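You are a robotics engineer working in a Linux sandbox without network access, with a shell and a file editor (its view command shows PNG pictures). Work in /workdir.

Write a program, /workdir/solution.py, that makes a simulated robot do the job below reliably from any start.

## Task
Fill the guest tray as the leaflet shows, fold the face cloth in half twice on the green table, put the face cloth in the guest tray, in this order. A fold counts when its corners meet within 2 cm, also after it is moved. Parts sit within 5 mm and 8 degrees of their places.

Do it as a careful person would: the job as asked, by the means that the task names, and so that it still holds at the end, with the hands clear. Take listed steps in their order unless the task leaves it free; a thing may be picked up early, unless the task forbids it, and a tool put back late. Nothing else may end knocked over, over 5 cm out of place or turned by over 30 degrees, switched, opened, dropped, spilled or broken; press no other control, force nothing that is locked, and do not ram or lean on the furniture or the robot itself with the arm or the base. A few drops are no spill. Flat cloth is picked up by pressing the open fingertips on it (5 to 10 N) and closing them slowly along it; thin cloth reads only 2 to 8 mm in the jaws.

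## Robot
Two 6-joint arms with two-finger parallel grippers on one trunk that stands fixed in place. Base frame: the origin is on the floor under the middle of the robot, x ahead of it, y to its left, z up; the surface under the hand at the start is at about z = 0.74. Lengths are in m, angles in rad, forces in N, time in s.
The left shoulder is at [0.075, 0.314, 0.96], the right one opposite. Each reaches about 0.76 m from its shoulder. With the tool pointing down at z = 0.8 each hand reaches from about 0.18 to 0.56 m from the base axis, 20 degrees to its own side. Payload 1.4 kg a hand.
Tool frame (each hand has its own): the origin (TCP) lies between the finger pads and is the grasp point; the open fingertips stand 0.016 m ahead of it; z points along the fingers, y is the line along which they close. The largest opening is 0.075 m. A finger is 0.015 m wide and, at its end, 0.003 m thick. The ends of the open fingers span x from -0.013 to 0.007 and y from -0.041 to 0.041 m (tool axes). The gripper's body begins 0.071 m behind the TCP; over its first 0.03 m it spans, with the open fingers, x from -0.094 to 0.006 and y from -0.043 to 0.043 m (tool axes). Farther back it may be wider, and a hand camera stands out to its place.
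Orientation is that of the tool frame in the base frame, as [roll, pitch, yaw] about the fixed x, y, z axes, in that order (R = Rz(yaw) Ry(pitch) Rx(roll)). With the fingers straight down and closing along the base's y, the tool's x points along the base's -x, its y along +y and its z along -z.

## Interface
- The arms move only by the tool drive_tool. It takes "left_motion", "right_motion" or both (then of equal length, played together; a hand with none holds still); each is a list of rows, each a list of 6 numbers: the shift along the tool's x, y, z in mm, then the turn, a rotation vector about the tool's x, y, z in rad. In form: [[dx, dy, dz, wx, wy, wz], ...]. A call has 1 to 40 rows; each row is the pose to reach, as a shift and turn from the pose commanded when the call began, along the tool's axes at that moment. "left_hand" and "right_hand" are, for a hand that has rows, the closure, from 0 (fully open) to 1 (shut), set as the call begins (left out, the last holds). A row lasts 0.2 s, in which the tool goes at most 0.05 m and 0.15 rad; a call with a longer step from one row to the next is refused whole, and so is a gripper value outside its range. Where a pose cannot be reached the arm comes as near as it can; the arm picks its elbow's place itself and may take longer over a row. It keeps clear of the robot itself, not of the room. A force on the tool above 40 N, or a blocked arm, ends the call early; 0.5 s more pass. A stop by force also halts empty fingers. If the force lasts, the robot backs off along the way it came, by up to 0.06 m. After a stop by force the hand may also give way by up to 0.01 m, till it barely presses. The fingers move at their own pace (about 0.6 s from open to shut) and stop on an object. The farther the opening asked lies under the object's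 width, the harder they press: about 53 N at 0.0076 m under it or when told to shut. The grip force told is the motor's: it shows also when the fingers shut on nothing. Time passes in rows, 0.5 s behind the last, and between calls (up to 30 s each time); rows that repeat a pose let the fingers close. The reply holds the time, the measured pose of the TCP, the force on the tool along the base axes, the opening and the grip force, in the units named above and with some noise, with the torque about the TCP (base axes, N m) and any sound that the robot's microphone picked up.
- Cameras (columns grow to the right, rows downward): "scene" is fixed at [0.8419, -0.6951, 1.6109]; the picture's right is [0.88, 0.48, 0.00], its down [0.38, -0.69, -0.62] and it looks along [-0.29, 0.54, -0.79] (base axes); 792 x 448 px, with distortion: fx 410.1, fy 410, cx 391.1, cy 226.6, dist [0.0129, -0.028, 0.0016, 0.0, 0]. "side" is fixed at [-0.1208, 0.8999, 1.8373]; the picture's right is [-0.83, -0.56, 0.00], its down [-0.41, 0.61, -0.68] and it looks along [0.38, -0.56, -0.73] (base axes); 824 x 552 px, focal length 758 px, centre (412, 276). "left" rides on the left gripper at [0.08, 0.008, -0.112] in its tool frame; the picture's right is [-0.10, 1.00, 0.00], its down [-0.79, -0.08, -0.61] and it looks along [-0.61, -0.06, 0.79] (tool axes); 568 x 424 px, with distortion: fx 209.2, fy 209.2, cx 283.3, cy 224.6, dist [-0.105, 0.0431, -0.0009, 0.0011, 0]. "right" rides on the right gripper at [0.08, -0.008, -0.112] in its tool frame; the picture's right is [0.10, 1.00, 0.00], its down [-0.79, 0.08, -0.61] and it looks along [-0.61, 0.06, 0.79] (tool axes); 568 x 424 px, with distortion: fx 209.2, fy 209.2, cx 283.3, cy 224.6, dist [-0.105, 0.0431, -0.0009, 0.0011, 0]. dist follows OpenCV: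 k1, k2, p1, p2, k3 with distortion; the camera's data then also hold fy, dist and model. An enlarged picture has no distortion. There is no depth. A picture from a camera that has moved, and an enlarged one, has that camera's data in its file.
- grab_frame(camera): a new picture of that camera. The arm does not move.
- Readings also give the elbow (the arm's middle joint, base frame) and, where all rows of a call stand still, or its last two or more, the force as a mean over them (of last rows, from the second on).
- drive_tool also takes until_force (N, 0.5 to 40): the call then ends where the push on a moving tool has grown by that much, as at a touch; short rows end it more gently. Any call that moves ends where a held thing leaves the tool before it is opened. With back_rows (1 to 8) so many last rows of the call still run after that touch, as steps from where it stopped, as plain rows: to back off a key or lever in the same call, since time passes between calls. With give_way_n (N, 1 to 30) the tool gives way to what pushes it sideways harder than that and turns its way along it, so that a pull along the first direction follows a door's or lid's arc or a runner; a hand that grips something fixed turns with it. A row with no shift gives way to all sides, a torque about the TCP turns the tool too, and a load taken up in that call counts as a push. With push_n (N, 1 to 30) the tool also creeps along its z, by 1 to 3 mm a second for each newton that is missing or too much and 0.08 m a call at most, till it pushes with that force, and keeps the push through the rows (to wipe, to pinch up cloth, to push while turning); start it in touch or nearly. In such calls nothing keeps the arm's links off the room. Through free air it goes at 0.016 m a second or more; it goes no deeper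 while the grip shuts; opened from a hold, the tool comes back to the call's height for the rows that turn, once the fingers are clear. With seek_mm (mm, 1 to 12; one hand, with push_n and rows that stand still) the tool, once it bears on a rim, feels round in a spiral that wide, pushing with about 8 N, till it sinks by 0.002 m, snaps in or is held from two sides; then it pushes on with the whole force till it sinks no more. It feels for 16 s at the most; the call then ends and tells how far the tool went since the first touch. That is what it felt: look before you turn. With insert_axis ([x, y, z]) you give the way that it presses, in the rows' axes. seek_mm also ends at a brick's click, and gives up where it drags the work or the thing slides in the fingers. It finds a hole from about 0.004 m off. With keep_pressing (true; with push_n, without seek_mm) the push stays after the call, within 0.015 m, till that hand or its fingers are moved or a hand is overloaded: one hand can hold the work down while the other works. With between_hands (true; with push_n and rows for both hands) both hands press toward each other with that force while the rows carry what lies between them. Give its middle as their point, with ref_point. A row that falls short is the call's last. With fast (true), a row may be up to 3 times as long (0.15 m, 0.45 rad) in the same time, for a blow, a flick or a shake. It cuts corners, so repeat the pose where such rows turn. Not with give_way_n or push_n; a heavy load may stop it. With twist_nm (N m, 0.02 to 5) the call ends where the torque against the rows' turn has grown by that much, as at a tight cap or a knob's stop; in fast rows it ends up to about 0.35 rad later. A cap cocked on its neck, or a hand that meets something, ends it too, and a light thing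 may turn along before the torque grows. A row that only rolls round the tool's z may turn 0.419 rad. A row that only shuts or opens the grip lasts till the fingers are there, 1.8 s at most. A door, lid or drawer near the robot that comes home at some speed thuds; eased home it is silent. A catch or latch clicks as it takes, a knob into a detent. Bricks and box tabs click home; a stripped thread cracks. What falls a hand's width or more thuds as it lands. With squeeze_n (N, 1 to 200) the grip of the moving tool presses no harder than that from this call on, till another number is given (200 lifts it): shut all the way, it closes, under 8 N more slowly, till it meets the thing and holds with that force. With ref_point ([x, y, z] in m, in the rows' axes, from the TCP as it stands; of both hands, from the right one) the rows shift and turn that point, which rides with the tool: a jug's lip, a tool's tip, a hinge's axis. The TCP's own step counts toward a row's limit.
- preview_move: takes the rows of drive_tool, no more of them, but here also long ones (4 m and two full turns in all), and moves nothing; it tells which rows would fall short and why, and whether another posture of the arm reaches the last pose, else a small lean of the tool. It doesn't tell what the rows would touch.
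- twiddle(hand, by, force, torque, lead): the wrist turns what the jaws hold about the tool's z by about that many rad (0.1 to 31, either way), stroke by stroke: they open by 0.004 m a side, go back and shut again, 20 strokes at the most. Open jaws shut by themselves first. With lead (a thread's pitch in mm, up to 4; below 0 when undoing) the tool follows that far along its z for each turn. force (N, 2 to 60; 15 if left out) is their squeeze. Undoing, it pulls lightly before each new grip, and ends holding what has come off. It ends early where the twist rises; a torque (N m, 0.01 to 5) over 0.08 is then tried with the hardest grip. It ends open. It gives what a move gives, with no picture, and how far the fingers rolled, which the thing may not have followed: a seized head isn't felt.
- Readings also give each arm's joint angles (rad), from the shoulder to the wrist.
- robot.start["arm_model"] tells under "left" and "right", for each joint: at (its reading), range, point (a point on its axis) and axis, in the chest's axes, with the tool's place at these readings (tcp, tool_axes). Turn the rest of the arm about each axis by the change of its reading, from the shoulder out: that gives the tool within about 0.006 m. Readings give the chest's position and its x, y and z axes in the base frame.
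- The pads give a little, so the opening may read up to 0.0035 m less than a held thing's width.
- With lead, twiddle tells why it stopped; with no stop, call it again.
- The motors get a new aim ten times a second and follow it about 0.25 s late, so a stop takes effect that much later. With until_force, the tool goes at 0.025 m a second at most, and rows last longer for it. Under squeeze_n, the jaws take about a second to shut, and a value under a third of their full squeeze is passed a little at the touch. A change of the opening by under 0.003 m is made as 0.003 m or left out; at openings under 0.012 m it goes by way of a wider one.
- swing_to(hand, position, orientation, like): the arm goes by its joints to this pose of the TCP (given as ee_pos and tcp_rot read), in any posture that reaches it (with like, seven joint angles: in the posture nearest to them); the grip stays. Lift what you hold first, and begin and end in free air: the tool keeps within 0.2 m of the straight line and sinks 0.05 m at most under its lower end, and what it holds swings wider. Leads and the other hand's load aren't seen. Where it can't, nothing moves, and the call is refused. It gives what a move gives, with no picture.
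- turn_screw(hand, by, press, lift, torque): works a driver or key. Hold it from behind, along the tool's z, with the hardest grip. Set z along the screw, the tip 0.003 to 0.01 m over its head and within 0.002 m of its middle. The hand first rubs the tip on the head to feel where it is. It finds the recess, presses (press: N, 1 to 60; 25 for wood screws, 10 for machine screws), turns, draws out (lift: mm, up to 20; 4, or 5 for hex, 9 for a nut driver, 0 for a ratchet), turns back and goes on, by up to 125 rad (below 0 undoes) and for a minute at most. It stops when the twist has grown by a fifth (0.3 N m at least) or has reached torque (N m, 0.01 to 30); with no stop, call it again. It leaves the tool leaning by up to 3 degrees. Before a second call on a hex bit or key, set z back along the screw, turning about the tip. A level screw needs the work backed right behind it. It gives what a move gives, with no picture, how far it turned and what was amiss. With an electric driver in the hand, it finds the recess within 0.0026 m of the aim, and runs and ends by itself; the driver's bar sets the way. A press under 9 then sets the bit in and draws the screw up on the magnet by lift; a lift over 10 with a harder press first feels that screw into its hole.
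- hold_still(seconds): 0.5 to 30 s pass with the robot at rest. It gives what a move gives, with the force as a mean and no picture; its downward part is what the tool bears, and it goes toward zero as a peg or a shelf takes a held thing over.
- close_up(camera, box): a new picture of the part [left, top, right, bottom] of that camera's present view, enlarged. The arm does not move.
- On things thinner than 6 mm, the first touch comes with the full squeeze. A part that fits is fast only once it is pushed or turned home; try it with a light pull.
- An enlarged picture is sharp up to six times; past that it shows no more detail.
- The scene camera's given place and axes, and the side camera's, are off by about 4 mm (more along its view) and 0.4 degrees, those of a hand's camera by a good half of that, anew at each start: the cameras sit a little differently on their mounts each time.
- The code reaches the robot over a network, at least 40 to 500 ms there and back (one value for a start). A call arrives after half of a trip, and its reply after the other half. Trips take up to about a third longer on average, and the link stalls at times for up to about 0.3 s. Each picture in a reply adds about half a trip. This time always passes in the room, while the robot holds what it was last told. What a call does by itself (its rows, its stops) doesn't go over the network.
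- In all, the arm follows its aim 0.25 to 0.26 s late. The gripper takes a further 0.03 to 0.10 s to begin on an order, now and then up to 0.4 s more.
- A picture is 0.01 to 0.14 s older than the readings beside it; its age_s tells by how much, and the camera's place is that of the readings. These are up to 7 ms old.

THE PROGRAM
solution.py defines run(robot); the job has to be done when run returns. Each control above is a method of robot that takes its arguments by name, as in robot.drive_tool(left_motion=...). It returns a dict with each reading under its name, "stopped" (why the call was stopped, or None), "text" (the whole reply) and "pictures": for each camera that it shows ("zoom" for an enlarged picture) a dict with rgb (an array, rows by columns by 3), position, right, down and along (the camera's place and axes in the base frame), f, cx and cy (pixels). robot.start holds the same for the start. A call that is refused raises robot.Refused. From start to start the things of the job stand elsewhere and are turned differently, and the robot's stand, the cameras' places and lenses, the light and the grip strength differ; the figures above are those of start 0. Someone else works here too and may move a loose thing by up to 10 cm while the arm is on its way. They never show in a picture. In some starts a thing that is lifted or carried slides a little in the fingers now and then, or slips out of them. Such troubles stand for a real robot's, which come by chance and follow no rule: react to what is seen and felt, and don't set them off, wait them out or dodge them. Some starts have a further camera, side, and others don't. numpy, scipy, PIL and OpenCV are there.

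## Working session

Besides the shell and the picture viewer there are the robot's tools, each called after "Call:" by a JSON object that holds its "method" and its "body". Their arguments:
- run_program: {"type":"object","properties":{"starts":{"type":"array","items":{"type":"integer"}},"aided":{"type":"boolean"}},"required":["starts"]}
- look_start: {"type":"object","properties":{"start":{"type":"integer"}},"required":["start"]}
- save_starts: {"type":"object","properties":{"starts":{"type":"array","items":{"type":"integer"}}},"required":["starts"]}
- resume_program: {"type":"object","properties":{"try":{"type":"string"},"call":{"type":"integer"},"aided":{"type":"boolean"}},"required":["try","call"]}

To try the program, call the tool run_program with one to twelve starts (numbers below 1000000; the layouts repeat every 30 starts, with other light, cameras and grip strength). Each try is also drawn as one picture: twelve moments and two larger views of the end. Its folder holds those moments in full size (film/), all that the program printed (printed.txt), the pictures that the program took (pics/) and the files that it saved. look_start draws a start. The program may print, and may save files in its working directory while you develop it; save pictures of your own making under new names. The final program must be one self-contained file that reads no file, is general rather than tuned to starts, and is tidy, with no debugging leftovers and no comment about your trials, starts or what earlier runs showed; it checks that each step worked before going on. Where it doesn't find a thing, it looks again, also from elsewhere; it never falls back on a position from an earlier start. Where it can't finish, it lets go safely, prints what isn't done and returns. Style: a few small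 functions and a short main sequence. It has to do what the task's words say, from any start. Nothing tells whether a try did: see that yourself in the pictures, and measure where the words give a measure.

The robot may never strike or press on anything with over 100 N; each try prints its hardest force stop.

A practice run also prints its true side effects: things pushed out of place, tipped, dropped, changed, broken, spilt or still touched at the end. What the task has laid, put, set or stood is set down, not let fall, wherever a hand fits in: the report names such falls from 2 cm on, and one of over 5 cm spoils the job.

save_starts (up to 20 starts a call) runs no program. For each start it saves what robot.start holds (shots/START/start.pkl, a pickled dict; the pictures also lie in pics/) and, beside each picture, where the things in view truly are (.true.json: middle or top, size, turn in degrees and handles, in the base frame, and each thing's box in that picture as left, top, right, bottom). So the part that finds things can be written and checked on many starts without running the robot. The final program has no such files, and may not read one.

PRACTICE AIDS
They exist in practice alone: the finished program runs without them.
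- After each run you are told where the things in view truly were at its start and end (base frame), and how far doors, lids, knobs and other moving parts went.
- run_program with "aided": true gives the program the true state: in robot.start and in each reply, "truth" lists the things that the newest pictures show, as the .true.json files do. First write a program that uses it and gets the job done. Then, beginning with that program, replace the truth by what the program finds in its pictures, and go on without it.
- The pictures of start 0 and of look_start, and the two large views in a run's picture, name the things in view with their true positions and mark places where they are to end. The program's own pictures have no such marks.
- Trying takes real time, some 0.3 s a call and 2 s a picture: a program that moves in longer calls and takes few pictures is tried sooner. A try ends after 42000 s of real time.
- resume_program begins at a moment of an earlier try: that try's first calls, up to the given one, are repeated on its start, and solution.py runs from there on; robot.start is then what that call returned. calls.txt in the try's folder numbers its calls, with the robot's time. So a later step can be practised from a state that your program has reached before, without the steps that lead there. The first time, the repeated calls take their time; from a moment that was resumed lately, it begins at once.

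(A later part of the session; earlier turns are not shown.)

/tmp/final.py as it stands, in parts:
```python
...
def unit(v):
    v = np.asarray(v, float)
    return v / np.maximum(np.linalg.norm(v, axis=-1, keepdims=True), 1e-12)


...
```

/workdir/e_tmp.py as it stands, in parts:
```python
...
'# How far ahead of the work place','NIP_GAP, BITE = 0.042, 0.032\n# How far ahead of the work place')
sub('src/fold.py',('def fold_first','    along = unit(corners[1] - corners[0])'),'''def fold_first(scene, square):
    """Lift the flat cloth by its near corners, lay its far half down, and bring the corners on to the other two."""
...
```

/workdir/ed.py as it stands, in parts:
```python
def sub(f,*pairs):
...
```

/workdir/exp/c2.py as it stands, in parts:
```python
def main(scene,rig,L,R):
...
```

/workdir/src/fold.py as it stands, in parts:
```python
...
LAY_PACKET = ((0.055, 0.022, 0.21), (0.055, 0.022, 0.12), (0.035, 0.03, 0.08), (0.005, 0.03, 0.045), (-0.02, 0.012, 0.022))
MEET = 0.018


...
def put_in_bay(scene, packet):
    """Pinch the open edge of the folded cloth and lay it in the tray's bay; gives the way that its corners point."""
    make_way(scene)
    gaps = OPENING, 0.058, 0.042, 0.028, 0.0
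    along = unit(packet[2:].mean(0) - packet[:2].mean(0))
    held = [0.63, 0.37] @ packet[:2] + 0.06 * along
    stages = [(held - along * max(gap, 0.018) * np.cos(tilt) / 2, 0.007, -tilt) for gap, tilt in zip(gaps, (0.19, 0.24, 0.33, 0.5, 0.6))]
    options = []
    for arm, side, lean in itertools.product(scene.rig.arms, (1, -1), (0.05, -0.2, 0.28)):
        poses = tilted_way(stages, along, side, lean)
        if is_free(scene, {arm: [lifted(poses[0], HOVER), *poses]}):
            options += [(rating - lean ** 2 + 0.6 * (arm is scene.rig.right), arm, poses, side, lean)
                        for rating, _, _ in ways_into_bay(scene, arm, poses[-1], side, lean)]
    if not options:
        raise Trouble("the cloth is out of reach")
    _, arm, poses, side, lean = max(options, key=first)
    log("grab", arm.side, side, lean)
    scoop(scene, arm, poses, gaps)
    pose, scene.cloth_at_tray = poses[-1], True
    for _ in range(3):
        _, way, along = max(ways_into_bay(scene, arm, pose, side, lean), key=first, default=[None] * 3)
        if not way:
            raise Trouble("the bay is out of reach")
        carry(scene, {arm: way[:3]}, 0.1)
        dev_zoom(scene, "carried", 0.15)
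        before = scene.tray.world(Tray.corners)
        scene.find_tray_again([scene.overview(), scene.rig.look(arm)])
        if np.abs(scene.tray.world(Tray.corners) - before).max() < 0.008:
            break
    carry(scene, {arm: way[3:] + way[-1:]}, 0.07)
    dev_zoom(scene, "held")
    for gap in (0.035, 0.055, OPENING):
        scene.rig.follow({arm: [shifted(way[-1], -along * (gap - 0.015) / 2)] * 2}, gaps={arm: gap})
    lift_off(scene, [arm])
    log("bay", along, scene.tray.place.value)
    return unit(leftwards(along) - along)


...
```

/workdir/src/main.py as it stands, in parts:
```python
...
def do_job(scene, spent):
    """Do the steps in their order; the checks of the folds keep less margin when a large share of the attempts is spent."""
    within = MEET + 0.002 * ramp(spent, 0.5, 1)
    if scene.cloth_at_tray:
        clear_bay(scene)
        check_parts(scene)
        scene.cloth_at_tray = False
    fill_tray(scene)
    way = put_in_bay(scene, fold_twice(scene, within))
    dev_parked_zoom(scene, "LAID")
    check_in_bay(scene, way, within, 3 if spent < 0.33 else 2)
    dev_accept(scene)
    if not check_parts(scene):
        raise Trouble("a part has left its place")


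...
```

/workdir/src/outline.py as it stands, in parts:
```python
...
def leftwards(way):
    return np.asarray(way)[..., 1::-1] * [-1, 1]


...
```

```bash
cd /workdir && cat src/corners.py src/handle.py; cat exp/m4.py; cat arr.py
```

```text
# ------------------------------------------------- the corners of the layers

GRAIN, STROKE = 0.0003, 20


def viewpoints(arm, target, offset, heading, lean, height):
    """Postures that move a hand's camera, without turning it, round a ring from which it sees a point."""
    axes = hand_axes(heading, lean)
    eyes = target[:2] + offset + ring(1, 6) * [0.04, 0.085] @ turn(2, heading)[:2, :2].T
    eyes = at_level(eyes, TABLE_Z + max(height + (axes @ (arm.eye[0] - TOE))[2], 0.18))
    right, down, along = ((target - eyes) @ axes @ arm.eye[1]).T
    in_view = (np.abs(right) < 0.95 * along) & (np.abs(down + 0.43 * along) < 0.32 * along)
    postures = [arm.solve(eye - axes @ arm.eye[0], axes, 0.06) for eye in eyes[in_view]]
    return [q for q in postures if q is not None and arm.leeway(q) > 0.006]


def shots_around(scene, target, outward, radius=0.04):
    """Close shots of a point from above and from outside, with the fingers well away from the parts."""
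    options = []
    for arm, aside, lean in itertools.product(scene.rig.arms, np.arange(-8, 8) * np.pi / 8, np.arange(-6, 9) * 0.1):
        for offset, height, merit in ((0.05, 0.06, 2.5), (0.05, 0.1, 1.5), (0.01, 0.1, 0)):
            postures = viewpoints(arm, target, offset * outward, angle_of(-outward) + aside, lean, height)
            options.append((len(postures) + merit - 0.3 * abs(aside) - lean ** 2 - arm.distance(target), arm, postures))
    for _, arm, postures in sorted(options, key=first, reverse=True):
        spared = all(scene.gap_to_parts(arm, q) > 0.022 for q in postures)
        postures = [q for q in postures if spared and scene.room(arm, q, OPENING).min() > 0.004]
        if len(postures) > 3:
            make_way(scene, arm)
            for q in postures:
                travel(scene, arm, q, OPENING)
                scene.rig.rest()
                yield scene.rig.look(arm, target + at_level(ring(radius, 8), 0.0))
                dev_note(DEV["note"], (target[:2] + 0.012 * outward, -outward))
            return
    raise Trouble("there is no room for a close look")


def stroke(angle, start, end):
    """A filter that averages over a stretch of the ray at this angle."""
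    along, aside = np.moveaxis(np.stack(np.meshgrid(*[np.arange(-STROKE, STROKE + 1)] * 2), -1) @ turn(2, angle)[:2, :2], -1, 0)
    weights = np.maximum(1 - np.abs(aside), 0) * (along >= start * STROKE) * (along <= end * STROKE)
    return weights / weights.sum()


def edge_starts(image, seen, angles):
    """For each angle and pixel, how clearly a sharp edge sets out from there; shadows have soft edges."""
    fine, coarse = [np.stack(np.gradient(cv2.GaussianBlur(image, (0, 0), blur), axis=(1, 0))) for blur in (0.8, 2.5)]
    sharp, soft = [np.einsum("iyxc,jyxc->yxij", fine, slopes).reshape(*seen.shape, 4) for slopes in (fine, coarse)]
    grain = 5 * np.median(sharp[seen] @ [1, 0, 0, 1]) + 1e-6
    for angle in angles:
        along, across = [np.outer(way, way).ravel() for way in turn(2, angle)[:2, :2].T.astype(np.float32)]
        edges = np.maximum(sharp @ (across - 2 * along) - 1.4 * np.maximum(soft @ across, 0), 0) ** 2 / (sharp @ across + 1e-6)
        edges = cv2.dilate((seen * edges / (edges + grain)).astype(np.float32), None)
        near, far, behind = [cv2.filter2D(edges, -1, stroke(angle, *stretch)) for stretch in ((0.1, 0.5), (0.5, 1), (-0.7, -0.2))]
        yield np.minimum(near, far) - 0.5 * behind


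def corner_rays(shot, target, sides):
    """The rays to what looks like corners of the cloth with edges along these two ways, and how much it does."""
    grid = target + at_level(np.stack(np.meshgrid(*[np.arange(-0.045, 0.045, GRAIN)] * 2), -1) @ sides, 0.0)
    pixels = shot.project(grid)
    seen = ndimage.minimum_filter(shot.open(pixels), 7)
    if not seen.any():
        return np.zeros((0, 3)), np.zeros(0)
    swerves = np.radians(np.arange(-35, 36, 7))
    starts = np.array(list(edge_starts(np.sqrt(sample(shot.smooth, pixels) + 4), seen, np.r_[swerves, swerves + np.pi / 2])))
    ones, others = np.split(starts, 2)
    square_or_sharper = np.maximum.accumulate(others).take(np.arange(len(swerves)) + 1, 0, mode="clip")
    inside = shot.colours(shot.project(grid + at_level(0.002 * sides.sum(0), 0.0)))
    cloth = ramp(cv2.blur(ramp(inside[..., 1] + 0.5 * inside[..., 0], 0.05, 0.2), (7, 7)), 0.1, 0.5)
    scores = np.minimum(ones, square_or_sharper).max(0) * cloth
    found = (scores == ndimage.maximum_filter(scores, 11)) & (scores > 0.2)
    return unit(grid[found] - shot.position), scores[found]


def crossings(shots, sightings, level):
    """The points near a level where well scored rays of several shots meet; each ray counts for one point."""
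    rays, scores = map(np.concatenate, zip(*sightings))
    views = np.repeat(np.arange(len(shots)), [len(own) for own, _ in sightings])
    across = np.eye(3) - rays[:, :, None] * rays[:, None]
    feet = np.einsum("nij,nj->ni", across, np.array([shot.position for shot in shots])[views])
    i, j = np.nonzero(views[:, None] < views)
    points = np.linalg.solve(across[i] + across[j], (feet[i] + feet[j])[..., None])[..., 0]
    points = points[np.abs(points[:, 2] - level) < 0.03]
    passes = np.exp(-0.5 * np.sum((np.einsum("nij,pj->pni", across, points) - feet) ** 2, -1) / 0.001 ** 2)
    while len(points):
        support = np.mean([(passes * scores)[:, views == view].max(1, initial=0) for view in range(len(shots))], 0)
        if support.max() < 0.3:
            return
        weights = passes[support.argmax()] * scores
        yield np.linalg.solve(np.tensordot(weights, across, 1), weights @ feet)
        scores = scores * (passes[support.argmax()] < 0.2)


def layer_corners(scene, corners, index, height):
    """The corners of the layers that show at one corner of the folded cloth, from the lowest up."""
    inward = unit(unit(corners[index - 1] - corners[index]) + unit(corners[index - 3] - corners[index]))
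    sides = unit(np.array([inward - leftwards(inward), inward + leftwards(inward)]))
    target = at_level(corners[index] + 0.012 * inward, TABLE_Z + height)
    shots = list(shots_around(scene, target, -inward))
    found = list(crossings(shots, [corner_rays(shot, target, sides) for shot in shots], target[2]))
    log(DEV["note"], len(shots), shots[0].arm.side, [(p * 1000).round(1) for p in found])
    return np.reshape(sorted(found, key=lambda point: point[2]), (-1, 3))


def span_of(points):
    """The largest level distance between two of the points."""
    return np.linalg.norm(points[:, None, :2] - points[:, :2], axis=2).max()


def middle_of(points):
    return (points.min(0) + points.max(0))[:2] / 2


# -------------------------------------------------------- handling the cloth

TOE = np.array([0.002, 0.0, TIP])
STIFFNESS = np.array([90, 90, 90, 18, 14, 14])
NIP_SQUEEZE, EMPTY, WIDEST_ROLL = 25, 0.0007, 1.8


def tips_at(spot, height, axes):
    """The tool's pose that has the fingertips at a height over a spot of the table."""
    return at_level(spot, TABLE_Z + height) - axes @ TOE, axes


def tips(pose):
    return pose[0] + pose[1] @ TOE


def shifted(pose, way):
    return pose[0] + at_level(way, 0.0), pose[1]


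def within_reach(arm, pose):
    """The pose, leaned outwards or inwards about the fingertips as far as the arm needs to reach it."""
    aside = turn(2, arm.bearing(tips(pose)))[:, 1]
    for lean in sorted(np.arange(-22, 43) * 0.04, key=abs):
        leaned = tips_at(tips(pose), tips(pose)[2] - TABLE_Z, spin(-lean * aside) @ pose[1])
        q = arm.solve(*leaned, 0.12)
        if q is not None and arm.leeway(q) > 0.003:
            return leaned
    raise Trouble("a pose is out of reach")


def reaching(arm, spot, height, heading, lean=0.0):
    """The tool's pose over a spot that comes nearest to a heading and an outward lean."""
    roll = np.clip(heading - arm.bearing(spot), -WIDEST_ROLL, WIDEST_ROLL)
    return within_reach(arm, tips_at(spot, height, hand_axes(arm.bearing(spot), lean, roll)))


def heading_of(arm, pose):
    """Where the hand's camera faces, as an angle near the arm's bearing."""
    return arm.bearing(pose[0]) + wrap(angle_of(pose[1][:, 1]) - np.pi / 2 - arm.bearing(pose[0]))


def footings(scene, arm, spot, across, gap):
    """The rating and the tool's pose for each way that the fingertips can stand level on a spot."""
    for way, lean in itertools.product((1, -1), (0.05, -0.2, 0.28, -0.42, 0.5, 0.7, 0.88)):
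        pose = tips_at(spot, 0, hand_axes(angle_of(way * leftwards(across)), lean))
        rating = ease(arm, pose, np.array([0.05, 0.05, 0.15, 0.05, 0.05, 0.05]))
        if rating is not None:
            rating -= lean ** 2 + crowding(scene, arm, lifted(pose, 0.003), None, gap)
            if rating > -np.inf:
                yield rating, pose


def is_free(scene, ways):
    """Whether the arms can go through equally many poses together and meet nothing but the table top."""
    ways = spaced({arm: [way[0], *way] for arm, way in ways.items()}, 0.05, 0.2)
    paths = {arm: [arm.solve(*pose, 0.01) for pose in way] for arm, way in ways.items()}
    if any(q is None for path in paths.values() for q in path):
        dev_why("reach", [[i for i, q in enumerate(path) if q is None] for path in paths.values()])
        return False
    for arm, path in paths.items():
        other = scene.rig.other(arm)
        for i, q in enumerate(path):
            room = scene.room(arm, q, 0.03, neighbour=other.bulk(paths[other][i] if other in paths else other.goal))
            room[0, 1] = np.inf
            if room.min() < 0:
                dev_why(arm.side, i, len(path), np.unravel_index(room.argmin(), room.shape), room.min())
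                return False
    return True


def pressing(arm, pose, force):
    """The posture to aim at for the fingertips to press down with a force at this pose."""
    q = arm.solve(*pose)
    if q is None:
        raise Trouble("a pose is out of reach")
    levers = jacobian(arm.side, q)
    lift = levers[2] + np.cross(levers[3:].T, pose[1] @ TOE)[:, 2]
    return np.clip(q - force * lift / STIFFNESS, *arm.limits.T)


def hover(scene, poses, gap):
    for arm, pose in poses.items():
        travel(scene, arm, arm.solve(*lifted(pose, HOVER)), max(gap, 1e-4))


def touch_down(scene, poses, force):
    """Press the hovering fingertips on the cloth at poses on the table; gives the poses at which they have met it."""
    rig = scene.rig
    rig.follow({arm: [lifted(pose, 0.03)] * 3 for arm, pose in poses.items()}, 0.07)
    for arm, pose in poses.items():
        rig.settle(arm, lifted(pose, 0.03)[0], 0.0025, weights=(1, 1, 0.2), rounds=2)
    rig.follow({arm: [lifted(arm.aim(), -0.03)] * 2 for arm in poses}, 0.06)
    poses = {arm: lifted(pose, arm.pose()[0][2] - pose[0][2] - 0.002) for arm, pose in poses.items()}
    rig.play({arm: [pressing(arm, pose, share * force) for share in (0.5, 1, 1)] for arm, pose in poses.items()})
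    log("pressed", [((tips(pose) - TABLE_Z * UP) * 1000, (tips(arm.pose()) - tips(pose)) * 1000, DEV["last"][arm.side + "_wrist_force"]) for arm, pose in poses.items()])
    return poses


def rub(scene, poses, shifts, force, rows, **grip):
    """Move pressing fingertips evenly along the table."""
    shares = [*np.linspace(0, 1, rows + 1)[1:], 1, 1]
    scene.rig.play({arm: [pressing(arm, shifted(pose, share * shifts[arm]), force) for share in shares]
                    for arm, pose in poses.items()}, **grip)
    return {arm: shifted(pose, shifts[arm]) for arm, pose in poses.items()}


def nip(scene, poses, shifts, force=6):
    """Pinch up the cloth, shifting the hands as they close for one finger to stay; gives the points that are held."""
    poses = touch_down(scene, poses, force)
    poses = rub(scene, poses, shifts, force, 4, gaps={arm: 0.0 for arm in poses}, squeeze=NIP_SQUEEZE)
    log("shut", [(arm.gap * 1000, DEV["last"].get(arm.side + "_gripper_force"), (tips(arm.pose()) - tips(pose)) * 1000) for arm, pose in poses.items()])
    held = {arm: tips(arm.pose())[:2] for arm in poses}
    carry(scene, {arm: [lifted(pose, 0.005), lifted(pose, 0.025)] for arm, pose in poses.items()})
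    return held


def carry(scene, ways, speed=0.14):
    """Move the hands that hold the cloth."""
    scene.rig.follow(ways, speed)
    if min(arm.gap for arm in ways) < EMPTY:
        raise Trouble("the cloth is not in the fingers")


def lift_off(scene, arms):
    try:
        scene.rig.follow({arm: [lifted(arm.pose(), 0.015), reaching(arm, tips(arm.pose()), 0.09, heading_of(arm, arm.pose()))]
                          for arm in arms}, 0.1)
    except Trouble:
        scene.rig.swing({arm: arm.q - [0, 0.2, 0, 0, 0, 0] for arm in arms})


def release(scene, arms):
    scene.rig.grip({arm: 0.04 for arm in arms})
    lift_off(scene, arms)


def set_down(scene, poses, inward, height):
    """Bring pinched points down at poses on the table, drawing the cloth straight behind them, and let go."""
    poses = {arm: within_reach(arm, lifted(pose, height + 0.014)) for arm, pose in poses.items()}
    carry(scene, {arm: [within_reach(arm, lifted(shifted(pose, 0.012 * inward), 0.021)), pose, pose, pose]
                  for arm, pose in poses.items()}, 0.06)
    for arm, pose in poses.items():
        scene.rig.settle(arm, pose[0], 0.002, weights=(1, 1, 0.3))
    scene.rig.follow({arm: [lifted(arm.aim(), pose[0][2] - 0.014 - arm.pose()[0][2])] * 2 for arm, pose in poses.items()}, 0.05)
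    log("set down", [(arm.pose()[0] - pose[0]) * 1000 for arm, pose in poses.items()])
    release(scene, poses)


def let_go(scene):
    """Lower what the hands still hold of the cloth on to the work place and take them away."""
    def holds(arm):
        return arm.squeezing and arm.gap > EMPTY and tips(arm.pose())[2] > TABLE_Z + 0.05
    for arm in sorted(scene.rig.arms[::-1], key=holds):
        spot, heading = tips(arm.pose()), heading_of(arm, arm.pose())
        with contextlib.suppress(Trouble):
            if holds(arm) and not holds(scene.rig.other(arm)):
                make_way(scene, arm)
                stages = [(0.1, spot[2] - TABLE_Z), *np.linspace((0.13, spot[2] - TABLE_Z), (0.18, 0.035), 5)]
                way = [reaching(arm, work_place(scene) + [ahead, 0], height, heading) for ahead, height in stages]
                while way and not is_free(scene, {arm: way}):
                    way.pop()
                scene.rig.follow({arm: [arm.aim(), *way]})
        with contextlib.suppress(Trouble):
            scene.rig.grip({arm: 0.045})
            if tips(arm.pose())[2] < TABLE_Z + 0.07:
                lift_off(scene, [arm])


def best_footing(scene, spot, across, gap, shift):
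    """The arm and the tool's pose that are best for pressing on a spot and moving on from there."""
    options = [(rating, arm, pose) for arm in scene.rig.arms for rating, pose in footings(scene, arm, spot, across, gap)
               if is_free(scene, {arm: [pose, shifted(pose, shift), lifted(shifted(pose, shift), 0.03)]})]
    if not options:
        raise Trouble("the cloth is out of reach")
    return max(options, key=first)[1:]


def smooth_out(scene, spot, way):
    """Hold the cloth down at a spot with one finger while the other strokes it the given way."""
    arm, pose = best_footing(scene, spot, way, OPENING, way * OPENING / 2)
    tilted = tips_at(spot, 0, spin(at_level(leftwards(way), 0.0) * -0.05) @ pose[1])
    hover(scene, {arm: tilted}, 0)
    poses = touch_down(scene, {arm: tilted}, 3)
    for gap in np.linspace(0, OPENING, 4)[1:]:
        poses = rub(scene, poses, {arm: way * OPENING / 6}, 3, 1, gaps={arm: gap})
    lift_off(scene, [arm])
job0,run0,put0=do_job,run,put_in_bay
def put_in_bay(scene,packet):
    log('FACTORS',{}); dev_save(scene,f"packet{DEV['calls']}.pkl"); return put0(scene,packet)
def do_job(scene,slack):
    DEV['scene']=scene
    if time.time()-DEV['t0']>PAR['limit']*60: raise Enough
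    job0(scene,slack)
def run(robot):
    DEV['never']=PAR.get('never'); DEV['doubt']=PAR.get('doubt'); DEV['rng']=np.random.default_rng(int(abs(robot.start['pictures']['scene']['position'][0])*1e5))
    DEV['doubt']=DEV['rng'].random()<PAR.get('doubt',0)
    try: run0(Spy(robot))
    except Enough: pass
    except Exception: log(traceback.format_exc()); print(traceback.format_exc()[-300:])
    finally:
        DEV['shots']=[s for s in DEV['shots'] if str(s['note'] if isinstance(s,dict) else getattr(s,'note',''))[:2] in('C2','C3','he','FO','LA','ca','se','ar')]
        scene=DEV.get('scene'); dump(scene and dict(table=scene.table.place.value,tray=scene.tray.place.value,leaflet=scene.leaflet.place.value))
import builtins
def print(*a,**k):
    if 'file' in k or not str(a[0]).startswith(('Trouble','Looking')): builtins.print(*a,**k)
import sys,glob,re
ab=dict(drive_tool='d',hold_still='h',grab_frame='g',close_up='z',swing_to='S')
for r in sorted(glob.glob('runs/'+sys.argv[1])):
    L=[l.split() for l in open(r+'/calls.txt')]; s=''.join(ab[l[3]] for l in L)
    print(r,len(s),[(m.end(),len(re.findall('[gz]',s[:m.end()]))) for m in re.finditer(r'dgd{7,11}[zg]gd{5,7}[zg]dhgg',s)])
```

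```bash
cd /workdir && for r in runs/07[0-5]_* runs/06*; do grep -h "seated [2-9]" $r/log.txt 2>/dev/null | sed "s#^#$(basename $r) #" ; done | sed 's/np.float64//g; s/np.True_/T/g; s/np.False_/F/g' | cut -c1-230 | tail -40; ls runs/075_*137*
```

```text
069_start50 [c646 t1469 p170] seated 6 pot 0.8046 [0.0605, 0.4905, 1.3898, 37.8243, 59.9015, 0.0] true offset [[0.2, 0.3], foot, 6, tilt, 0]
069_start50 [c666 t1507 p177] seated 6 candle 0.8208 [-1.5835, 0.0524, -0.7208, -9.0102, -5.6322, 0.0] true offset [[-1.6, 0.3], foot, 6, tilt, 0]
069_start50 [c683 t1538 p183] seated 5 balm 0.8721 [2.0422, 2.4827, 1.3086, 309.1246, 50.9363, -0.0001] true offset [[2.0, -7.6], foot, 5, tilt, 18]
069_start50 [c722 t1635 p191] seated 4 soap 0.9342 [-0.2928, 2.5604, -0.1701, -13.8535, -1.8788, 0.0] true offset [[2.4, 1.3], foot, 12, tilt, 0]
069_start50 [c742 t1673 p198] seated 6 pot 0.8256 [-0.2748, -0.16, 0.9103, 10.4367, 84.1541, 0.0001] true offset [[0.2, 0.3], foot, 6, tilt, 0]
069_start50 [c759 t1705 p204] seated 5 candle 0.8972 [-1.465, 0.0389, -0.9873, -8.8903, -13.7267, -0.0] true offset [[-1.8, 0.4], foot, 6, tilt, 0]
069_start50 [c791 t1772 p214] seated 6 balm 1.0 [1.2025, -0.4066, 0.4397, -5.5029, -1.3339, -0.0] true offset [[2.0, -0.6], foot, 6, tilt, 0]
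069_start50 [c1038 t2336 p283] seated 4 soap 0.9118 [-0.8428, 3.0141, -0.2803, 3.2112, -16.1766, 0.0] true offset [[2.0, 1.0], foot, 12, tilt, 0]
069_start50 [c1058 t2370 p290] seated 6 pot 0.7955 [0.0697, 0.637, 1.0126, 35.9716, 49.3832, -0.0] true offset [[0.8, 0.3], foot, 6, tilt, 0]
069_start50 [c1078 t2408 p297] seated 6 candle 0.43 [-3.3184, 0.583, 1.9001, -292.0177, -200.0998, 0.0] true offset [[-5.8, 3.4], foot, 4, tilt, 23]
069_start50 [c1092 t2436 p302] seated 4 balm 0.7386 [-5.1867, 1.8513, -2.3254, -8.597, -275.0852, 0.0] true offset [[-8.6, 1.5], foot, 5, tilt, 18]
069_start50 [c1133 t2542 p311] seated 5 soap 0.9577 [-0.5666, 2.5199, -0.5052, 3.5642, -10.0063, 0.0] true offset [[1.9, 0.9], foot, 12, tilt, 0]
069_start50 [c1153 t2575 p318] seated 6 pot 0.7931 [-0.3035, -0.1905, 1.3026, 35.6008, 33.7986, -0.0] true offset [[0.7, 0.3], foot, 6, tilt, 0]
069_start50 [c1693 t3763 p523] seated 6 candle 0.8879 [-4.2214, 1.4383, 0.4788, -10.7094, -3.3262, 0.0] true offset [[-0.9, 1.5], foot, 6, tilt, 0]
069_start50 [c1782 t3938 p547] seated 6 balm 0.9529 [1.1963, 0.7254, 0.5328, -6.3742, -3.5281, 0.0] true offset [[1.4, 0.5], foot, 6, tilt, 0]
069_start52 [c109 t199 p31] seated 4 dish 0.8626 [1.7929, 1.5366, 0.5647, 1.6257, -8.0084, -0.0] true offset [[2.3, 1.1], foot, 6, tilt, 0]
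069_start52 [c198 t396 p57] seated 4 soap 0.9223 [-0.1461, 0.0863, -0.3093, 4.1802, -5.4951, 0.0] true offset [[1.3, 1.2], foot, 12, tilt, 0]
069_start52 [c273 t550 p76] seated 4 pot 0.732 [-0.8474, -0.7636, 0.1239, 37.3046, 19.7277, 0.0] true offset [[-0.8, -1.6], foot, 6, tilt, 0]
069_start52 [c317 t640 p87] seated 5 candle 0.9647 [0.5878, 0.8313, -1.4096, -3.7114, -2.0006, 0.0] true offset [[0.9, 1.0], foot, 6, tilt, 0]
069_start52 [c366 t740 p99] seated 5 balm 0.9318 [0.941, 0.7573, 0.6218, -3.0462, 1.5883, -0.0] true offset [[1.1, 0.6], foot, 6, tilt, 0]
069_start52 [c965 t2075 p241] seated 4 soap 0.9412 [-0.1733, 0.0831, -0.1478, 1.4586, -2.8575, 0.0] true offset [[1.3, 1.2], foot, 12, tilt, 0]
069_start52 [c987 t2108 p249] seated 6 candle 1.0 [0.3635, 0.9188, -1.3094, -10.2211, -6.5427, -0.0] true offset [[0.9, 1.0], foot, 6, tilt, 0]
069_start52 [c1004 t2134 p255] seated 5 balm 0.9545 [0.4087, 1.1908, 0.7969, 0.0872, 10.5901, -0.0] true offset [[1.1, 0.7], foot, 6, tilt, 0]
069_start52 [c1041 t2208 p263] seated 4 soap 0.9388 [-0.0986, 0.159, -0.1145, -0.6275, -6.4459, -0.0] true offset [[1.4, 1.0], foot, 12, tilt, 0]
069_start52 [c1062 t2241 p270] seated 6 candle 0.9556 [0.1385, 1.01, -1.2115, -8.9812, 0.8005, 0.0] true offset [[0.9, 1.0], foot, 6, tilt, 0]
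069_start52 [c1079 t2266 p276] seated 5 balm 0.9383 [0.995, 0.9366, 0.7376, -1.5413, 0.2204, -0.0] true offset [[1.1, 0.6], foot, 6, tilt, 0]
069_start52 [c1249 t2620 p328] seated 4 pot 0.7478 [1.6743, 1.6837, 0.6573, -4.0529, 4.2056, 0.0001] true offset [[2.1, 0.8], foot, 6, tilt, 0]
069_start52 [c1535 t3207 p403] seated 4 soap 0.9012 [-0.409, -0.3739, 0.2746, 2.808, -1.2982, -0.0] true offset [[1.6, 0.7], foot, 12, tilt, 0]
069_start52 [c1549 t3230 p408] seated 4 pot 0.713 [1.8245, 1.1861, 0.5446, 0.7662, 13.7045, -0.0001] true offset [[2.1, 0.8], foot, 6, tilt, 0]
069_start52 [c1569 t3256 p415] seated 6 candle 0.9775 [0.1136, 0.7061, -1.0588, -6.7773, -2.2109, -0.0] true offset [[0.5, 0.5], foot, 6, tilt, 0]
069_start52 [c1586 t3290 p421] seated 5 balm 0.8902 [1.0989, 0.6321, 1.0221, 0.2855, -22.2744, -0.0] true offset [[1.0, -0.7], foot, 6, tilt, 0]
069_start9 [c108 t188 p32] seated 6 dish 0.7578 [1.5821, 0.2271, 1.0746, -4.3579, -1.125, 0.0] true offset [[1.3, 0.1], foot, 6, tilt, 0]
069_start9 [c207 t385 p60] seated 6 soap 0.8824 [1.281, 2.2146, -0.5425, 4.2668, -5.4173, 0.0] true offset [[3.4, 2.4], foot, 12, tilt, 0]
069_start9 [c243 t452 p70] seated 6 pot 0.807 [0.4679, -0.0263, 0.2741, 5.0194, 2.0202, 0.0] true offset [[0.8, 0.4], foot, 6, tilt, 0]
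069_start9 [c319 t603 p90] seated 6 candle 0.8302 [1.3936, 0.6754, -1.2426, 2.5053, -5.7731, -0.0] true offset [[1.8, 1.6], foot, 6, tilt, 0]
069_start9 [c363 t688 p102] seated 6 balm 0.9663 [0.5311, -0.774, 0.7851, 0.0603, -4.872, -0.0] true offset [[0.6, -0.2], foot, 6, tilt, 0]
069_start9 [c603 t1148 p170] seated 6 soap 0.8515 [1.5205, 2.4216, 0.0217, 8.0247, -16.4136, 0.0] true offset [[2.3, 2.1], foot, 12, tilt, 0]
069_start9 [c623 t1178 p177] seated 6 pot 0.6579 [-0.7257, -0.6699, 0.1505, -12.2753, 3.5068, 0.0] true offset [[0.8, 0.4], foot, 6, tilt, 0]
069_start9 [c643 t1205 p184] seated 6 candle 0.7736 [0.7984, 0.2618, -0.409, -1.8904, 8.4937, 0.0] true offset [[1.7, 0.6], foot, 6, tilt, 0]
069_start9 [c663 t1232 p191] seated 6 balm 0.764 [1.2488, 0.3474, 0.8932, 8.2639, 12.7026, 0.0] true offset [[0.6, -0.2], foot, 6, tilt, 0]
calls.txt
film
film.png
log.txt
packet1119.pkl
packet1504.pkl
packet1890.pkl
packet403.pkl
pics
printed.txt
shots.pkl
solution.py
```

```bash
cd /workdir && for r in runs/07[0-5]_*; do grep -h "seated [2-9]" $r/log.txt 2>/dev/null | sed "s#^#$(basename $r) #" ; done | sed 's/np.float64//g; s/np.True_/T/g; s/np.False_/F/g' | cut -c1-230 | tail -30; echo; grep -h "seated\|TROUBLE" runs/075_*137*/log.txt | cut -c1-200 | tail -32
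```

```text
072_start71 [c645 t1270 p178] seated 6 balm 0.8327 [-0.8761, -0.761, 2.5156, 3.5466, -0.088, -0.0001] true offset [[0.2, -1.1], foot, 6, tilt, 0] [[0.8366, True], [0.8327, True]]
072_start77 [c134 t261 p39] seated 4 dish 0.9167 [-1.416, -0.6555, 1.1206, -2.0886, -4.8139, 0.0002] true offset [[0.2, 1.7], foot, 6, tilt, 0] [[0.9167, True], [0.9167, True]]
072_start77 [c174 t345 p49] seated 4 soap 0.8954 [-1.5933, -2.1318, 1.2433, -3.2633, -6.7927, -0.0001] true offset [[-1.7, 1.5], foot, 12, tilt, 0] [[0.8546, True], [0.8954, True]]
072_start77 [c203 t408 p57] seated 4 pot 0.4842 [-2.8663, 1.1396, 2.328, -3.9877, 2.1196, 0.0002] true offset [[2.1, 1.6], foot, 6, tilt, 0] [[0.4545, True], [0.4842, True]]
072_start77 [c249 t504 p69] seated 6 candle 0.381 [-0.4477, -0.1977, 0.877, 5.8369, -10.4028, -0.0] true offset [[3.4, 0.5], foot, 6, tilt, 0] [[0.3078, True], [0.381, True]]
072_start77 [c345 t712 p103] seated 6 candle 0.3048 [-0.3713, 2.5234, 1.4681, -8.0948, -6.9351, 0.0001] true offset [[1.1, 3.2], foot, 6, tilt, 0] [[0.2947, True], [0.3048, True]]
072_start77 [c397 t816 p120] seated 6 candle 0.3068 [-0.4113, 1.7101, -0.1092, -37.7298, 0.1305, 0.0001] true offset [[3.5, 3.6], foot, 6, tilt, 0] [[0.306, True], [0.3068, True]]
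072_start77 [c625 t1318 p199] seated 6 candle 0.3846 [-0.6023, -1.3027, 1.3562, 17.1572, -16.1463, 0.0] true offset [[1.1, 0.3], foot, 6, tilt, 0] [[0.3152, True], [0.3846, True]]
072_start77 [c828 t1768 p259] seated 6 candle 0.5622 [-5.4728, -0.7791, -0.6181, -2.1114, 2.5876, 0.0003] true offset [[1.5, -1.6], foot, 6, tilt, 0] [[0.4854, True], [0.5622, True]]
072_start77 [c927 t1948 p285] seated 6 balm 0.6641 [-0.7452, -1.7284, 2.0474, 0.8869, 2.5056, -0.0001] true offset [[1.0, -0.9], foot, 6, tilt, 0] [[0.657, True], [0.6641, True]]
072_start80 [c132 t273 p40] seated 6 dish 0.9365 [-2.174, -1.2187, 1.3158, -3.8004, -0.1881, -0.0003] true offset [[0.3, -0.8], foot, 6, tilt, 0] [[0.9394, True], [0.9365, True]]
072_start80 [c205 t438 p60] seated 6 soap 0.9441 [3.1952, 1.9807, -0.3166, -2.987, -0.0099, -0.0002] true offset [[0.4, -0.7], foot, 12, tilt, 0] [[0.9459, True], [0.9441, True]]
072_start80 [c251 t543 p72] seated 6 pot 0.8378 [-3.5076, 0.571, 0.8086, -6.6193, -1.393, 0.0002] true offset [[-0.2, 1.3], foot, 6, tilt, 0] [[0.828, True], [0.8378, True]]
072_start80 [c298 t642 p84] seated 6 candle 0.8417 [-0.5843, 0.238, -0.6257, -1.9267, -1.2185, -0.0] true offset [[0.7, 0.1], foot, 6, tilt, 0] [[0.7263, True], [0.8417, True]]
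072_start80 [c352 t754 p97] seated 6 balm 0.9558 [-1.7502, 0.4301, 1.5729, -3.9676, 3.0584, -0.0001] true offset [[1.2, 0.4], foot, 6, tilt, 0] [[0.9518, True], [0.9558, True]]
072_start80 [c598 t1251 p168] seated 6 soap 0.9322 [4.5729, 2.607, -0.2637, -2.7173, 1.4321, -0.0004] true offset [[0.5, -0.6], foot, 12, tilt, 0] [[0.9304, True], [0.9322, True]]
072_start80 [c618 t1289 p175] seated 6 pot 0.8288 [-0.9322, 0.2292, 1.0773, -5.197, 1.2159, 0.0001] true offset [[0.0, 1.3], foot, 6, tilt, 0] [[0.8003, True], [0.8288, True]]
072_start80 [c638 t1320 p182] seated 6 candle 0.8983 [-0.0956, -0.3504, -0.779, -3.2672, 0.7173, -0.0001] true offset [[0.4, 0.2], foot, 6, tilt, 0] [[0.8986, True], [0.8983, True]]
072_start80 [c658 t1352 p189] seated 6 balm 0.9386 [0.3601, 0.4301, 1.5159, -3.1166, 3.2173, -0.0] true offset [[0.9, 0.4], foot, 6, tilt, 0] [[0.9366, True], [0.9386, True]]
073_start105 [c531 t1158 p132] seated 6 pot 0.6202 [0.9793, 0.1446, 0.8987, 1.1951, 11.2318, 0.0] true offset [[1.8, 0.4], foot, 6, tilt, 0] [[0.5895, True], [0.6202, True]]
073_start66 [c190 t401 p52] seated 6 pot 0.7175 [-1.378, 0.6869, 1.9238, -2.3196, 2.7804, -0.0001] true offset [[0.4, 0.7], foot, 6, tilt, 0] [[0.706, True], [0.7175, True]]
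075_start124 [c237 t453 p71] seated 6 soap 0.4831 [-4.2754, -1.4348, -5.4409, -71.4862, 73.5292, 0.0002] true offset [[-0.4, 3.0], foot, 12, tilt, 0] [[0.5102, False], [0.4831, False]]
075_start128 [c1114 t2339 p289] seated 6 pot 0.6531 [0.3815, -0.1089, -0.1051, 11.557, 13.8522, 0.0001] true offset [[1.6, -0.2], foot, 6, tilt, 0] [[0.576, True], [0.6531, True]]
075_start137 [c126 t238 p38] seated 4 dish 0.7937 [-5.2015, 1.3702, 3.3684, -4.2442, -6.1984, 0.0002] true offset [[-2.4, 0.7], foot, 6, tilt, 0] [[0.7916, True], [0.7937, True]]
075_start137 [c469 t940 p129] seated 4 pot 0.2467 [2.0219, -2.739, 0.4611, -30.4117, 102.9874, -0.0001] true offset [[1.1, 2.6], foot, 6, tilt, 0] [[0.2367, False], [0.2467, True]]
075_start137 [c488 t972 p136] seated 5 balm 0.3201 [-0.2558, 0.3753, 3.3649, -2.5836, -11.1534, 0.0] true offset [[1.1, 1.9], foot, 6, tilt, 0] [[0.2407, True], [0.3201, True]]
075_start138 [c96 t188 p30] seated 6 dish 0.8078 [0.477, 0.7124, 0.8916, -0.6908, 0.8938, 0.0008] true offset [[0.3, 1.3], foot, 6, tilt, 0] [[0.8134, True], [0.8078, True]]
075_start139 [c163 t298 p44] seated 6 pot 0.7629 [-1.6232, -3.5772, 1.9355, 41.4219, 23.2539, 0.0] true offset [[0.6, -1.3], foot, 6, tilt, 0] [[0.7939, True], [0.7629, True]]
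075_start139 [c949 t1833 p254] seated 6 pot 0.7403 [0.316, -0.7765, 1.6975, -0.3026, 10.239, -0.0] true offset [[0.7, -0.5], foot, 6, tilt, 0] [[0.723, True], [0.7403, True]]
075_start139 [c1264 t2441 p339] seated 6 pot 0.7431 [0.3063, -0.7296, 1.5447, -1.0846, 10.9442, 0.0002] true offset [[0.7, -0.7], foot, 6, tilt, 0] [[0.7306, True], [0.7431, True]]

[c154 t302 p44] seated 1 soap 0.8962 [-0.1514, 1.8774, -0.8024, 2.2268, -7.1558, 0.0] true offset [[-2.9, 1.8], foot, 12, tilt, 0]
[c170 t339 p48] seated 1 pot 0.7203 [0.7448, 0.9492, 0.8569, -14.4419, 15.1496, 0.0] true offset [[1.1, 2.7], foot, 6, tilt, 0]
[c199 t398 p54] seated 1 candle 0.9091 [-1.905, 0.7658, 1.3464, 3.6417, -27.5606, -0.0] true offset [[0.8, 3.0], foot, 6, tilt, 0]
[c214 t434 p58] seated 1 balm 0.9333 [-0.8767, 0.437, 1.2569, 0.4606, 15.7183, 0.0] true offset [[0.9, 0.3], foot, 6, tilt, 0]
[c455 t919 p124] seated 1 soap 0.8679 [0.0514, 1.8948, -0.8351, 2.2689, -6.7123, 0.0] true offset [[-2.9, 1.9], foot, 12, tilt, 0]
[c457 t922 p125] seated 1 pot 0.4957 [-2.78, 0.5571, 2.9081, -42.0919, -16.0782, -0.0] true offset [[1.1, 2.6], foot, 6, tilt, 0]
[c469 t940 p129] seated 4 pot 0.2467 [2.0219, -2.739, 0.4611, -30.4117, 102.9874, -0.0001] true offset [[1.1, 2.6], foot, 6, tilt, 0] [[0.2367, False], [0.2467, True]]
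[c471 t945 p130] seated 1 candle 0.9495 [-1.6328, 0.2466, 0.2293, 9.7792, -18.0605, 0.0] true offset [[-0.0, 2.1], foot, 6, tilt, 0]
[c473 t950 p131] seated 1 balm 0.9111 [-5.4963, 6.7308, 4.2983, 2.4261, 6.226, 0.0] true offset [[1.1, 1.9], foot, 6, tilt, 0]
[c488 t972 p136] seated 5 balm 0.3201 [-0.2558, 0.3753, 3.3649, -2.5836, -11.1534, 0.0] true offset [[1.1, 1.9], foot, 6, tilt, 0] [[0.2407, True], [0.3201, True]]
[c488 t972 p136] TROUBLE a part has left its place 
[c524 t1054 p145] seated 1 soap 0.8491 [0.2141, 1.7531, -0.8049, -0.755, -6.7355, 0.0] true offset [[-2.9, 1.8], foot, 12, tilt, 0]
[c526 t1061 p146] seated 1 candle 0.951 [-1.5862, 0.2838, -0.3495, 13.5718, -14.9207, 0.0] true offset [[-0.2, 1.9], foot, 6, tilt, 0]
[c563 t1138 p153] seated 1 pot 0.5385 [0.0424, -1.3012, 4.2251, -40.524, -21.2415, -0.0] true offset [[1.0, 2.2], foot, 6, tilt, 0]
[c587 t1177 p158] seated 1 balm 0.9333 [-1.0767, -0.9052, 2.6766, 1.9005, -7.0477, 0.0] true offset [[2.0, -0.4], foot, 6, tilt, 0]
[c727 t1499 p190] TROUBLE the corners of the cloth do not meet 
[c909 t1925 p228] TROUBLE the corners of the cloth do not meet 
[c1169 t2462 p296] TROUBLE the corners of the cloth do not meet 
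[c1205 t2551 p305] seated 1 soap 0.8679 [-0.0272, 1.6093, -0.7273, 0.8839, -5.3607, 0.0] true offset [[-2.7, 1.5], foot, 12, tilt, 0]
[c1207 t2553 p306] seated 1 pot 0.5299 [-2.5001, 0.0131, 2.6614, -37.6062, -12.9706, -0.0] true offset [[1.1, 2.3], foot, 6, tilt, 0]
[c1209 t2560 p307] seated 1 candle 0.93 [-1.8471, 0.3555, 0.8736, -0.3011, -18.5419, 0.0] true offset [[-0.3, 1.8], foot, 6, tilt, 0]
[c1211 t2565 p308] seated 1 balm 0.9 [-1.1955, -0.6019, 2.7086, 0.2401, 0.6455, 0.0] true offset [[2.0, -0.4], foot, 6, tilt, 0]
[c1325 t2836 p329] TROUBLE the cloth is not in the fingers
[c1554 t3282 p391] TROUBLE the corners of the cloth do not meet 
[c1590 t3365 p400] seated 1 soap 0.8962 [0.2707, 1.6243, -0.9416, 0.2548, -8.3626, 0.0] true offset [[-2.7, 1.4], foot, 12, tilt, 0]
[c1592 t3367 p401] seated 1 pot 0.5043 [-3.061, 0.0871, 3.0841, -38.9691, -5.2081, -0.0] true offset [[1.0, 2.1], foot, 6, tilt, 0]
[c1594 t3373 p402] seated 1 candle 0.96 [-2.1298, 0.7475, 1.2063, 10.0265, -20.3536, 0.0] true offset [[-0.1, 2.0], foot, 6, tilt, 0]
[c1596 t3379 p403] seated 1 balm 0.9333 [-1.2407, -0.5176, 2.9624, 0.1098, -1.2397, 0.0] true offset [[2.0, -0.3], foot, 6, tilt, 0]
[c1942 t4098 p487] seated 1 soap 0.8491 [-0.5919, 1.4034, -0.425, 1.1195, -7.7857, 0.0] true offset [[-2.6, 1.4], foot, 12, tilt, 0]
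[c1944 t4101 p488] seated 1 pot 0.5299 [-2.5599, 0.1071, 2.6319, -40.8227, -10.7551, -0.0] true offset [[1.0, 2.2], foot, 6, tilt, 0]
[c1946 t4108 p489] seated 1 candle 0.91 [-2.2651, 0.9696, 1.5735, 13.9866, -19.0361, -0.0] true offset [[-0.1, 2.0], foot, 6, tilt, 0]
[c1948 t4113 p490] seated 1 balm 0.8764 [-1.0844, -0.9169, 1.7799, -2.2854, 43.0883, 0.0] true offset [[2.0, -0.2], foot, 6, tilt, 0]
```

```bash
cd /workdir && python3 - <<'E'
from ed import sub
sub('src/fold.py',
'''    """Pinch the open edge of the folded cloth and lay it in the tray's bay; gives the way that its corners point."""
''','''    """Lay the folded cloth in the bay by its open edge; gives the way its corners point and whether all layers were pinched."""
''',
'''    pose, scene.cloth_at_tray = poses[-1], True
''','''    pose, even, scene.cloth_at_tray = poses[-1], FOUR_LAYERS[0] < arm.gap < FOUR_LAYERS[1], True
''',
'''    return unit(leftwards(along) - along)
''','''    return unit(leftwards(along) - along), even
''',
'''MEET = 0.018
''','''MEET, FOUR_LAYERS = 0.018, (0.0128, 0.0165)
''')
sub('src/main.py',
'''    way = put_in_bay(''','''    way, even = put_in_bay(''',
'''3 if spent < 0.33 else 2''','''2 if even or spent > 0.5 else 3''')
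E
cat f21.py; python3 f21.py 2>&1 | tail -70 | cut -c1-200
```

```text
from f15 import *
B=[a for a in A if 'C3' in a and len(a['C3']) and len(a['Q'])>2 and span(a['FOLD2'])<22]
for a in B:
    f=local(a['Q'][2],a['LAID']); b,c=local(a['Q'][1],a['FOLD2'])(a['FOLD2']),f(a['LAID']); a['loc']=c; a['det']=f(a['C3']); d=(c-b)[:,:2]; a['d1']=d[0]-d[1:3].mean(0)
if __name__=='__main__':
  for a in sorted(B,key=lambda a:np.linalg.norm(a['d1'])):
    c=a['loc']; h=a['carried']; dn=a['down']
    print(f"{a['id'][1:]:12s} g{a['scoop'][-1]:.1f} d1{S(a['d1'])} hang{np.linalg.norm(h[0]-h[1]):.0f} down{np.linalg.norm(dn[0]-dn[1]):.0f} {span(c):2.0f}/{span(a['C3']):2.0f} {''.join(sorted(set(who(a['C3'],a['LAID'])))):5s} n{len(distinct(a['C3']))} out{S((c[1:,:2].min(0)-c[0,:2]))} z{a['C3'][:,2].min():.0f}")
68_37 c1454  g15.0 d1[-2,1] hang17 down16 15/13 34    n2 out[1,-10] z19
68_46 c1988  g13.9 d1[2,-1] hang7 down7 19/21 234   n3 out[-3,-7] z17
68_35 c1759  g13.7 d1[2,-1] hang15 down16 17/15 34    n2 out[-4,-4] z24
68_41 c2035  g15.7 d1[3,0] hang11 down10 11/11 234   n3 out[1,-7] z17
75_137 c1011 g14.9 d1[2,2] hang7 down10 12/ 0 3     n1 out[-5,-10] z19
75_132 c282  g14.8 d1[-1,3] hang7 down9 17/ 0 3     n1 out[-1,-17] z15
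69_9 c425    g15.2 d1[1,-3] hang10 down11 13/14 34    n2 out[0,-10] z14
75_139 c734  g15.4 d1[1,3] hang10 down10 16/18 34    n2 out[1,-14] z17
68_52 c2549  g14.6 d1[-3,2] hang12 down13 16/17 1234  n4 out[5,-10] z11
75_139 c1431 g13.6 d1[-3,2] hang15 down14 15/15 34    n2 out[1,-6] z21
68_58 c2211  g14.1 d1[0,3] hang9 down9 17/19 134?  n3 out[4,-15] z9
69_13 c604   g15.2 d1[3,0] hang9 down9 15/16 34    n2 out[-1,-11] z21
72_62 c638   g14.0 d1[-3,0] hang10 down8 13/14 1234  n4 out[5,-11] z9
75_139 c279  g15.4 d1[3,-2] hang10 down13  9/ 9 34    n2 out[3,-9] z20
69_3 c1203   g13.7 d1[-2,-3] hang9 down9 16/16 1234  n3 out[4,-5] z14
68_41 c2501  g13.5 d1[3,-2] hang14 down17  7/ 9 34    n2 out[-3,-7] z27
68_52 c2249  g11.6 d1[-3,2] hang13 down10 20/17 34    n2 out[-1,-20] z16
73_105 c361  g15.2 d1[3,-2] hang7 down9 12/ 8 234   n3 out[-2,-12] z16
75_130 c620  g14.9 d1[4,0] hang9 down8 13/13 24    n2 out[-2,-7] z11
69_50 c456   g15.1 d1[4,0] hang9 down8 13/ 2 23    n2 out[-4,-10] z16
69_52 c797   g14.9 d1[2,-4] hang13 down15  8/ 8 34?   n2 out[1,-4] z23
68_46 c1707  g14.6 d1[4,-1] hang12 down10 19/19 234   n3 out[0,-9] z17
75_128 c281  g14.0 d1[-4,-1] hang11 down14 20/21 1234? n5 out[7,-10] z10
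75_137 c1777 g14.9 d1[1,-4] hang19 down19 10/11 234   n3 out[3,-6] z16
68_50 c1073  g14.0 d1[4,-3] hang16 down16 17/18 1234  n4 out[1,-4] z11
73_110 c793  g15.0 d1[4,-1] hang8 down9 11/10 34    n2 out[-2,-10] z23
75_137 c293  g15.8 d1[3,-3] hang16 down17  9/12 234   n3 out[-4,-4] z15
68_58 c988   g13.9 d1[4,-2] hang18 down19 10/11 134   n3 out[6,-9] z10
68_44 c2383  g14.7 d1[-5,0] hang6 down6 16/15 34    n2 out[-8,-9] z30
68_50 c265   g14.8 d1[-1,-5] hang12 down12 21/22 1234  n4 out[6,-8] z11
73_66 c756   g14.0 d1[2,5] hang11 down9 12/13 134   n3 out[5,-11] z9
68_41 c1257  g13.8 d1[-4,-4] hang12 down11 14/ 8 134   n3 out[7,-3] z12
68_52 c350   g14.3 d1[0,-5] hang10 down7 10/14 134   n3 out[5,-6] z14
75_139 c1053 g14.7 d1[5,-1] hang12 down13 13/14 34    n2 out[-4,-9] z25
75_128 c1288 g14.0 d1[1,-5] hang12 down12  8/ 7 134   n3 out[3,-1] z8
70_66 c1746  g13.7 d1[0,6] hang16 down13 16/ 0 3     n1 out[2,-16] z19
69_13 c1987  g15.0 d1[4,4] hang8 down8 14/11 23    n2 out[-7,-14] z12
68_35 c1473  g14.6 d1[6,0] hang12 down16 11/ 9 34    n2 out[-4,-11] z24
73_95 c1639  g13.0 d1[-4,-4] hang16 down16 11/10 234   n3 out[5,-7] z9
75_130 c253  g14.9 d1[-2,-6] hang13 down13 11/ 8 13    n2 out[4,-4] z15
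75_132 c871  g13.9 d1[6,0] hang12 down13  9/11 1234  n4 out[-4,-4] z13
73_93 c292   g15.4 d1[6,-3] hang9 down8 15/15 34    n2 out[-2,-12] z20
69_13 c1010  g14.6 d1[6,2] hang13 down11 16/13 34    n2 out[-8,-7] z24
75_130 c1021 g15.5 d1[2,-6] hang6 down6  6/ 0 4     n1 out[0,-6] z33
68_37 c1779  g14.9 d1[4,-6] hang18 down19 16/16 34    n2 out[0,0] z24
75_124 c1614 g12.5 d1[4,6] hang15 down16 20/14 34    n2 out[-1,-20] z17
75_138 c1094 g15.0 d1[7,3] hang20 down20 13/14 234   n3 out[-9,-13] z19
68_46 c850   g13.6 d1[7,2] hang14 down14 17/18 234   n3 out[-14,-7] z12
73_75 c724   g15.2 d1[8,-1] hang11 down13 13/ 0 3     n1 out[-10,-9] z26
70_60 c491   g14.2 d1[5,-7] hang20 down23 12/14 1234  n3 out[0,-4] z12
70_88 c435   g14.4 d1[4,8] hang21 down26 16/14 34    n2 out[-5,-16] z18
70_63 c361   g15.1 d1[8,-4] hang9 down12 11/ 0 2     n1 out[-5,-2] z14
68_44 c1342  g13.9 d1[-9,-1] hang21 down24 17/16 13    n2 out[15,-8] z10
75_124 c589  g14.2 d1[9,0] hang13 down14 19/21 234   n3 out[-7,-10] z15
73_96 c389   g14.4 d1[10,-1] hang13 down13 15/12 34?   n3 out[-15,-3] z13
73_95 c776   g13.8 d1[8,-6] hang7 down10 18/21 1234  n4 out[-6,0] z10
68_41 c653   g15.9 d1[-10,1] hang7 down6 19/20 1234? n5 out[7,-7] z12
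75_138 c365  g13.3 d1[6,-9] hang7 down7  9/10 34    n2 out[-8,-3] z26
69_36 c395   g14.9 d1[7,-8] hang13 down12 16/16 34    n2 out[-9,-6] z20
75_132 c561  g14.8 d1[9,-7] hang13 down13 10/11 34    n2 out[-4,-7] z27
68_46 c1377  g11.2 d1[12,-5] hang8 down8 17/19 234   n3 out[-11,-10] z20
68_44 c2039  g13.2 d1[8,-10] hang19 down18  9/11 34    n2 out[-3,-2] z20
68_35 c533   g14.2 d1[5,-13] hang10 down8 14/11 134   n3 out[0,-3] z14
72_66 c754   g14.0 d1[-6,-13] hang17 down14 30/29 124?  n4 out[3,6] z6
72_66 c1648  g13.7 d1[-7,-13] hang11 down12 33/32 134   n3 out[7,3] z6
68_37 c2446  g14.7 d1[6,-15] hang23 down22 16/18 134   n3 out[-3,3] z12
68_46 c260   g15.0 d1[6,-18] hang7 down10 11/11 1234  n4 out[-2,3] z8
68_35 c1233  g14.2 d1[8,-20] hang7 down7 19/19 1234? n4 out[-7,7] z10
73_75 c1228  g15.5 d1[19,-12] hang14 down26 21/14 13    n2 out[-19,2] z12
73_115 c1033 g17.8 d1[-1,23] hang6 down5 30/ 8 34    n2 out[-1,-30] z24
```

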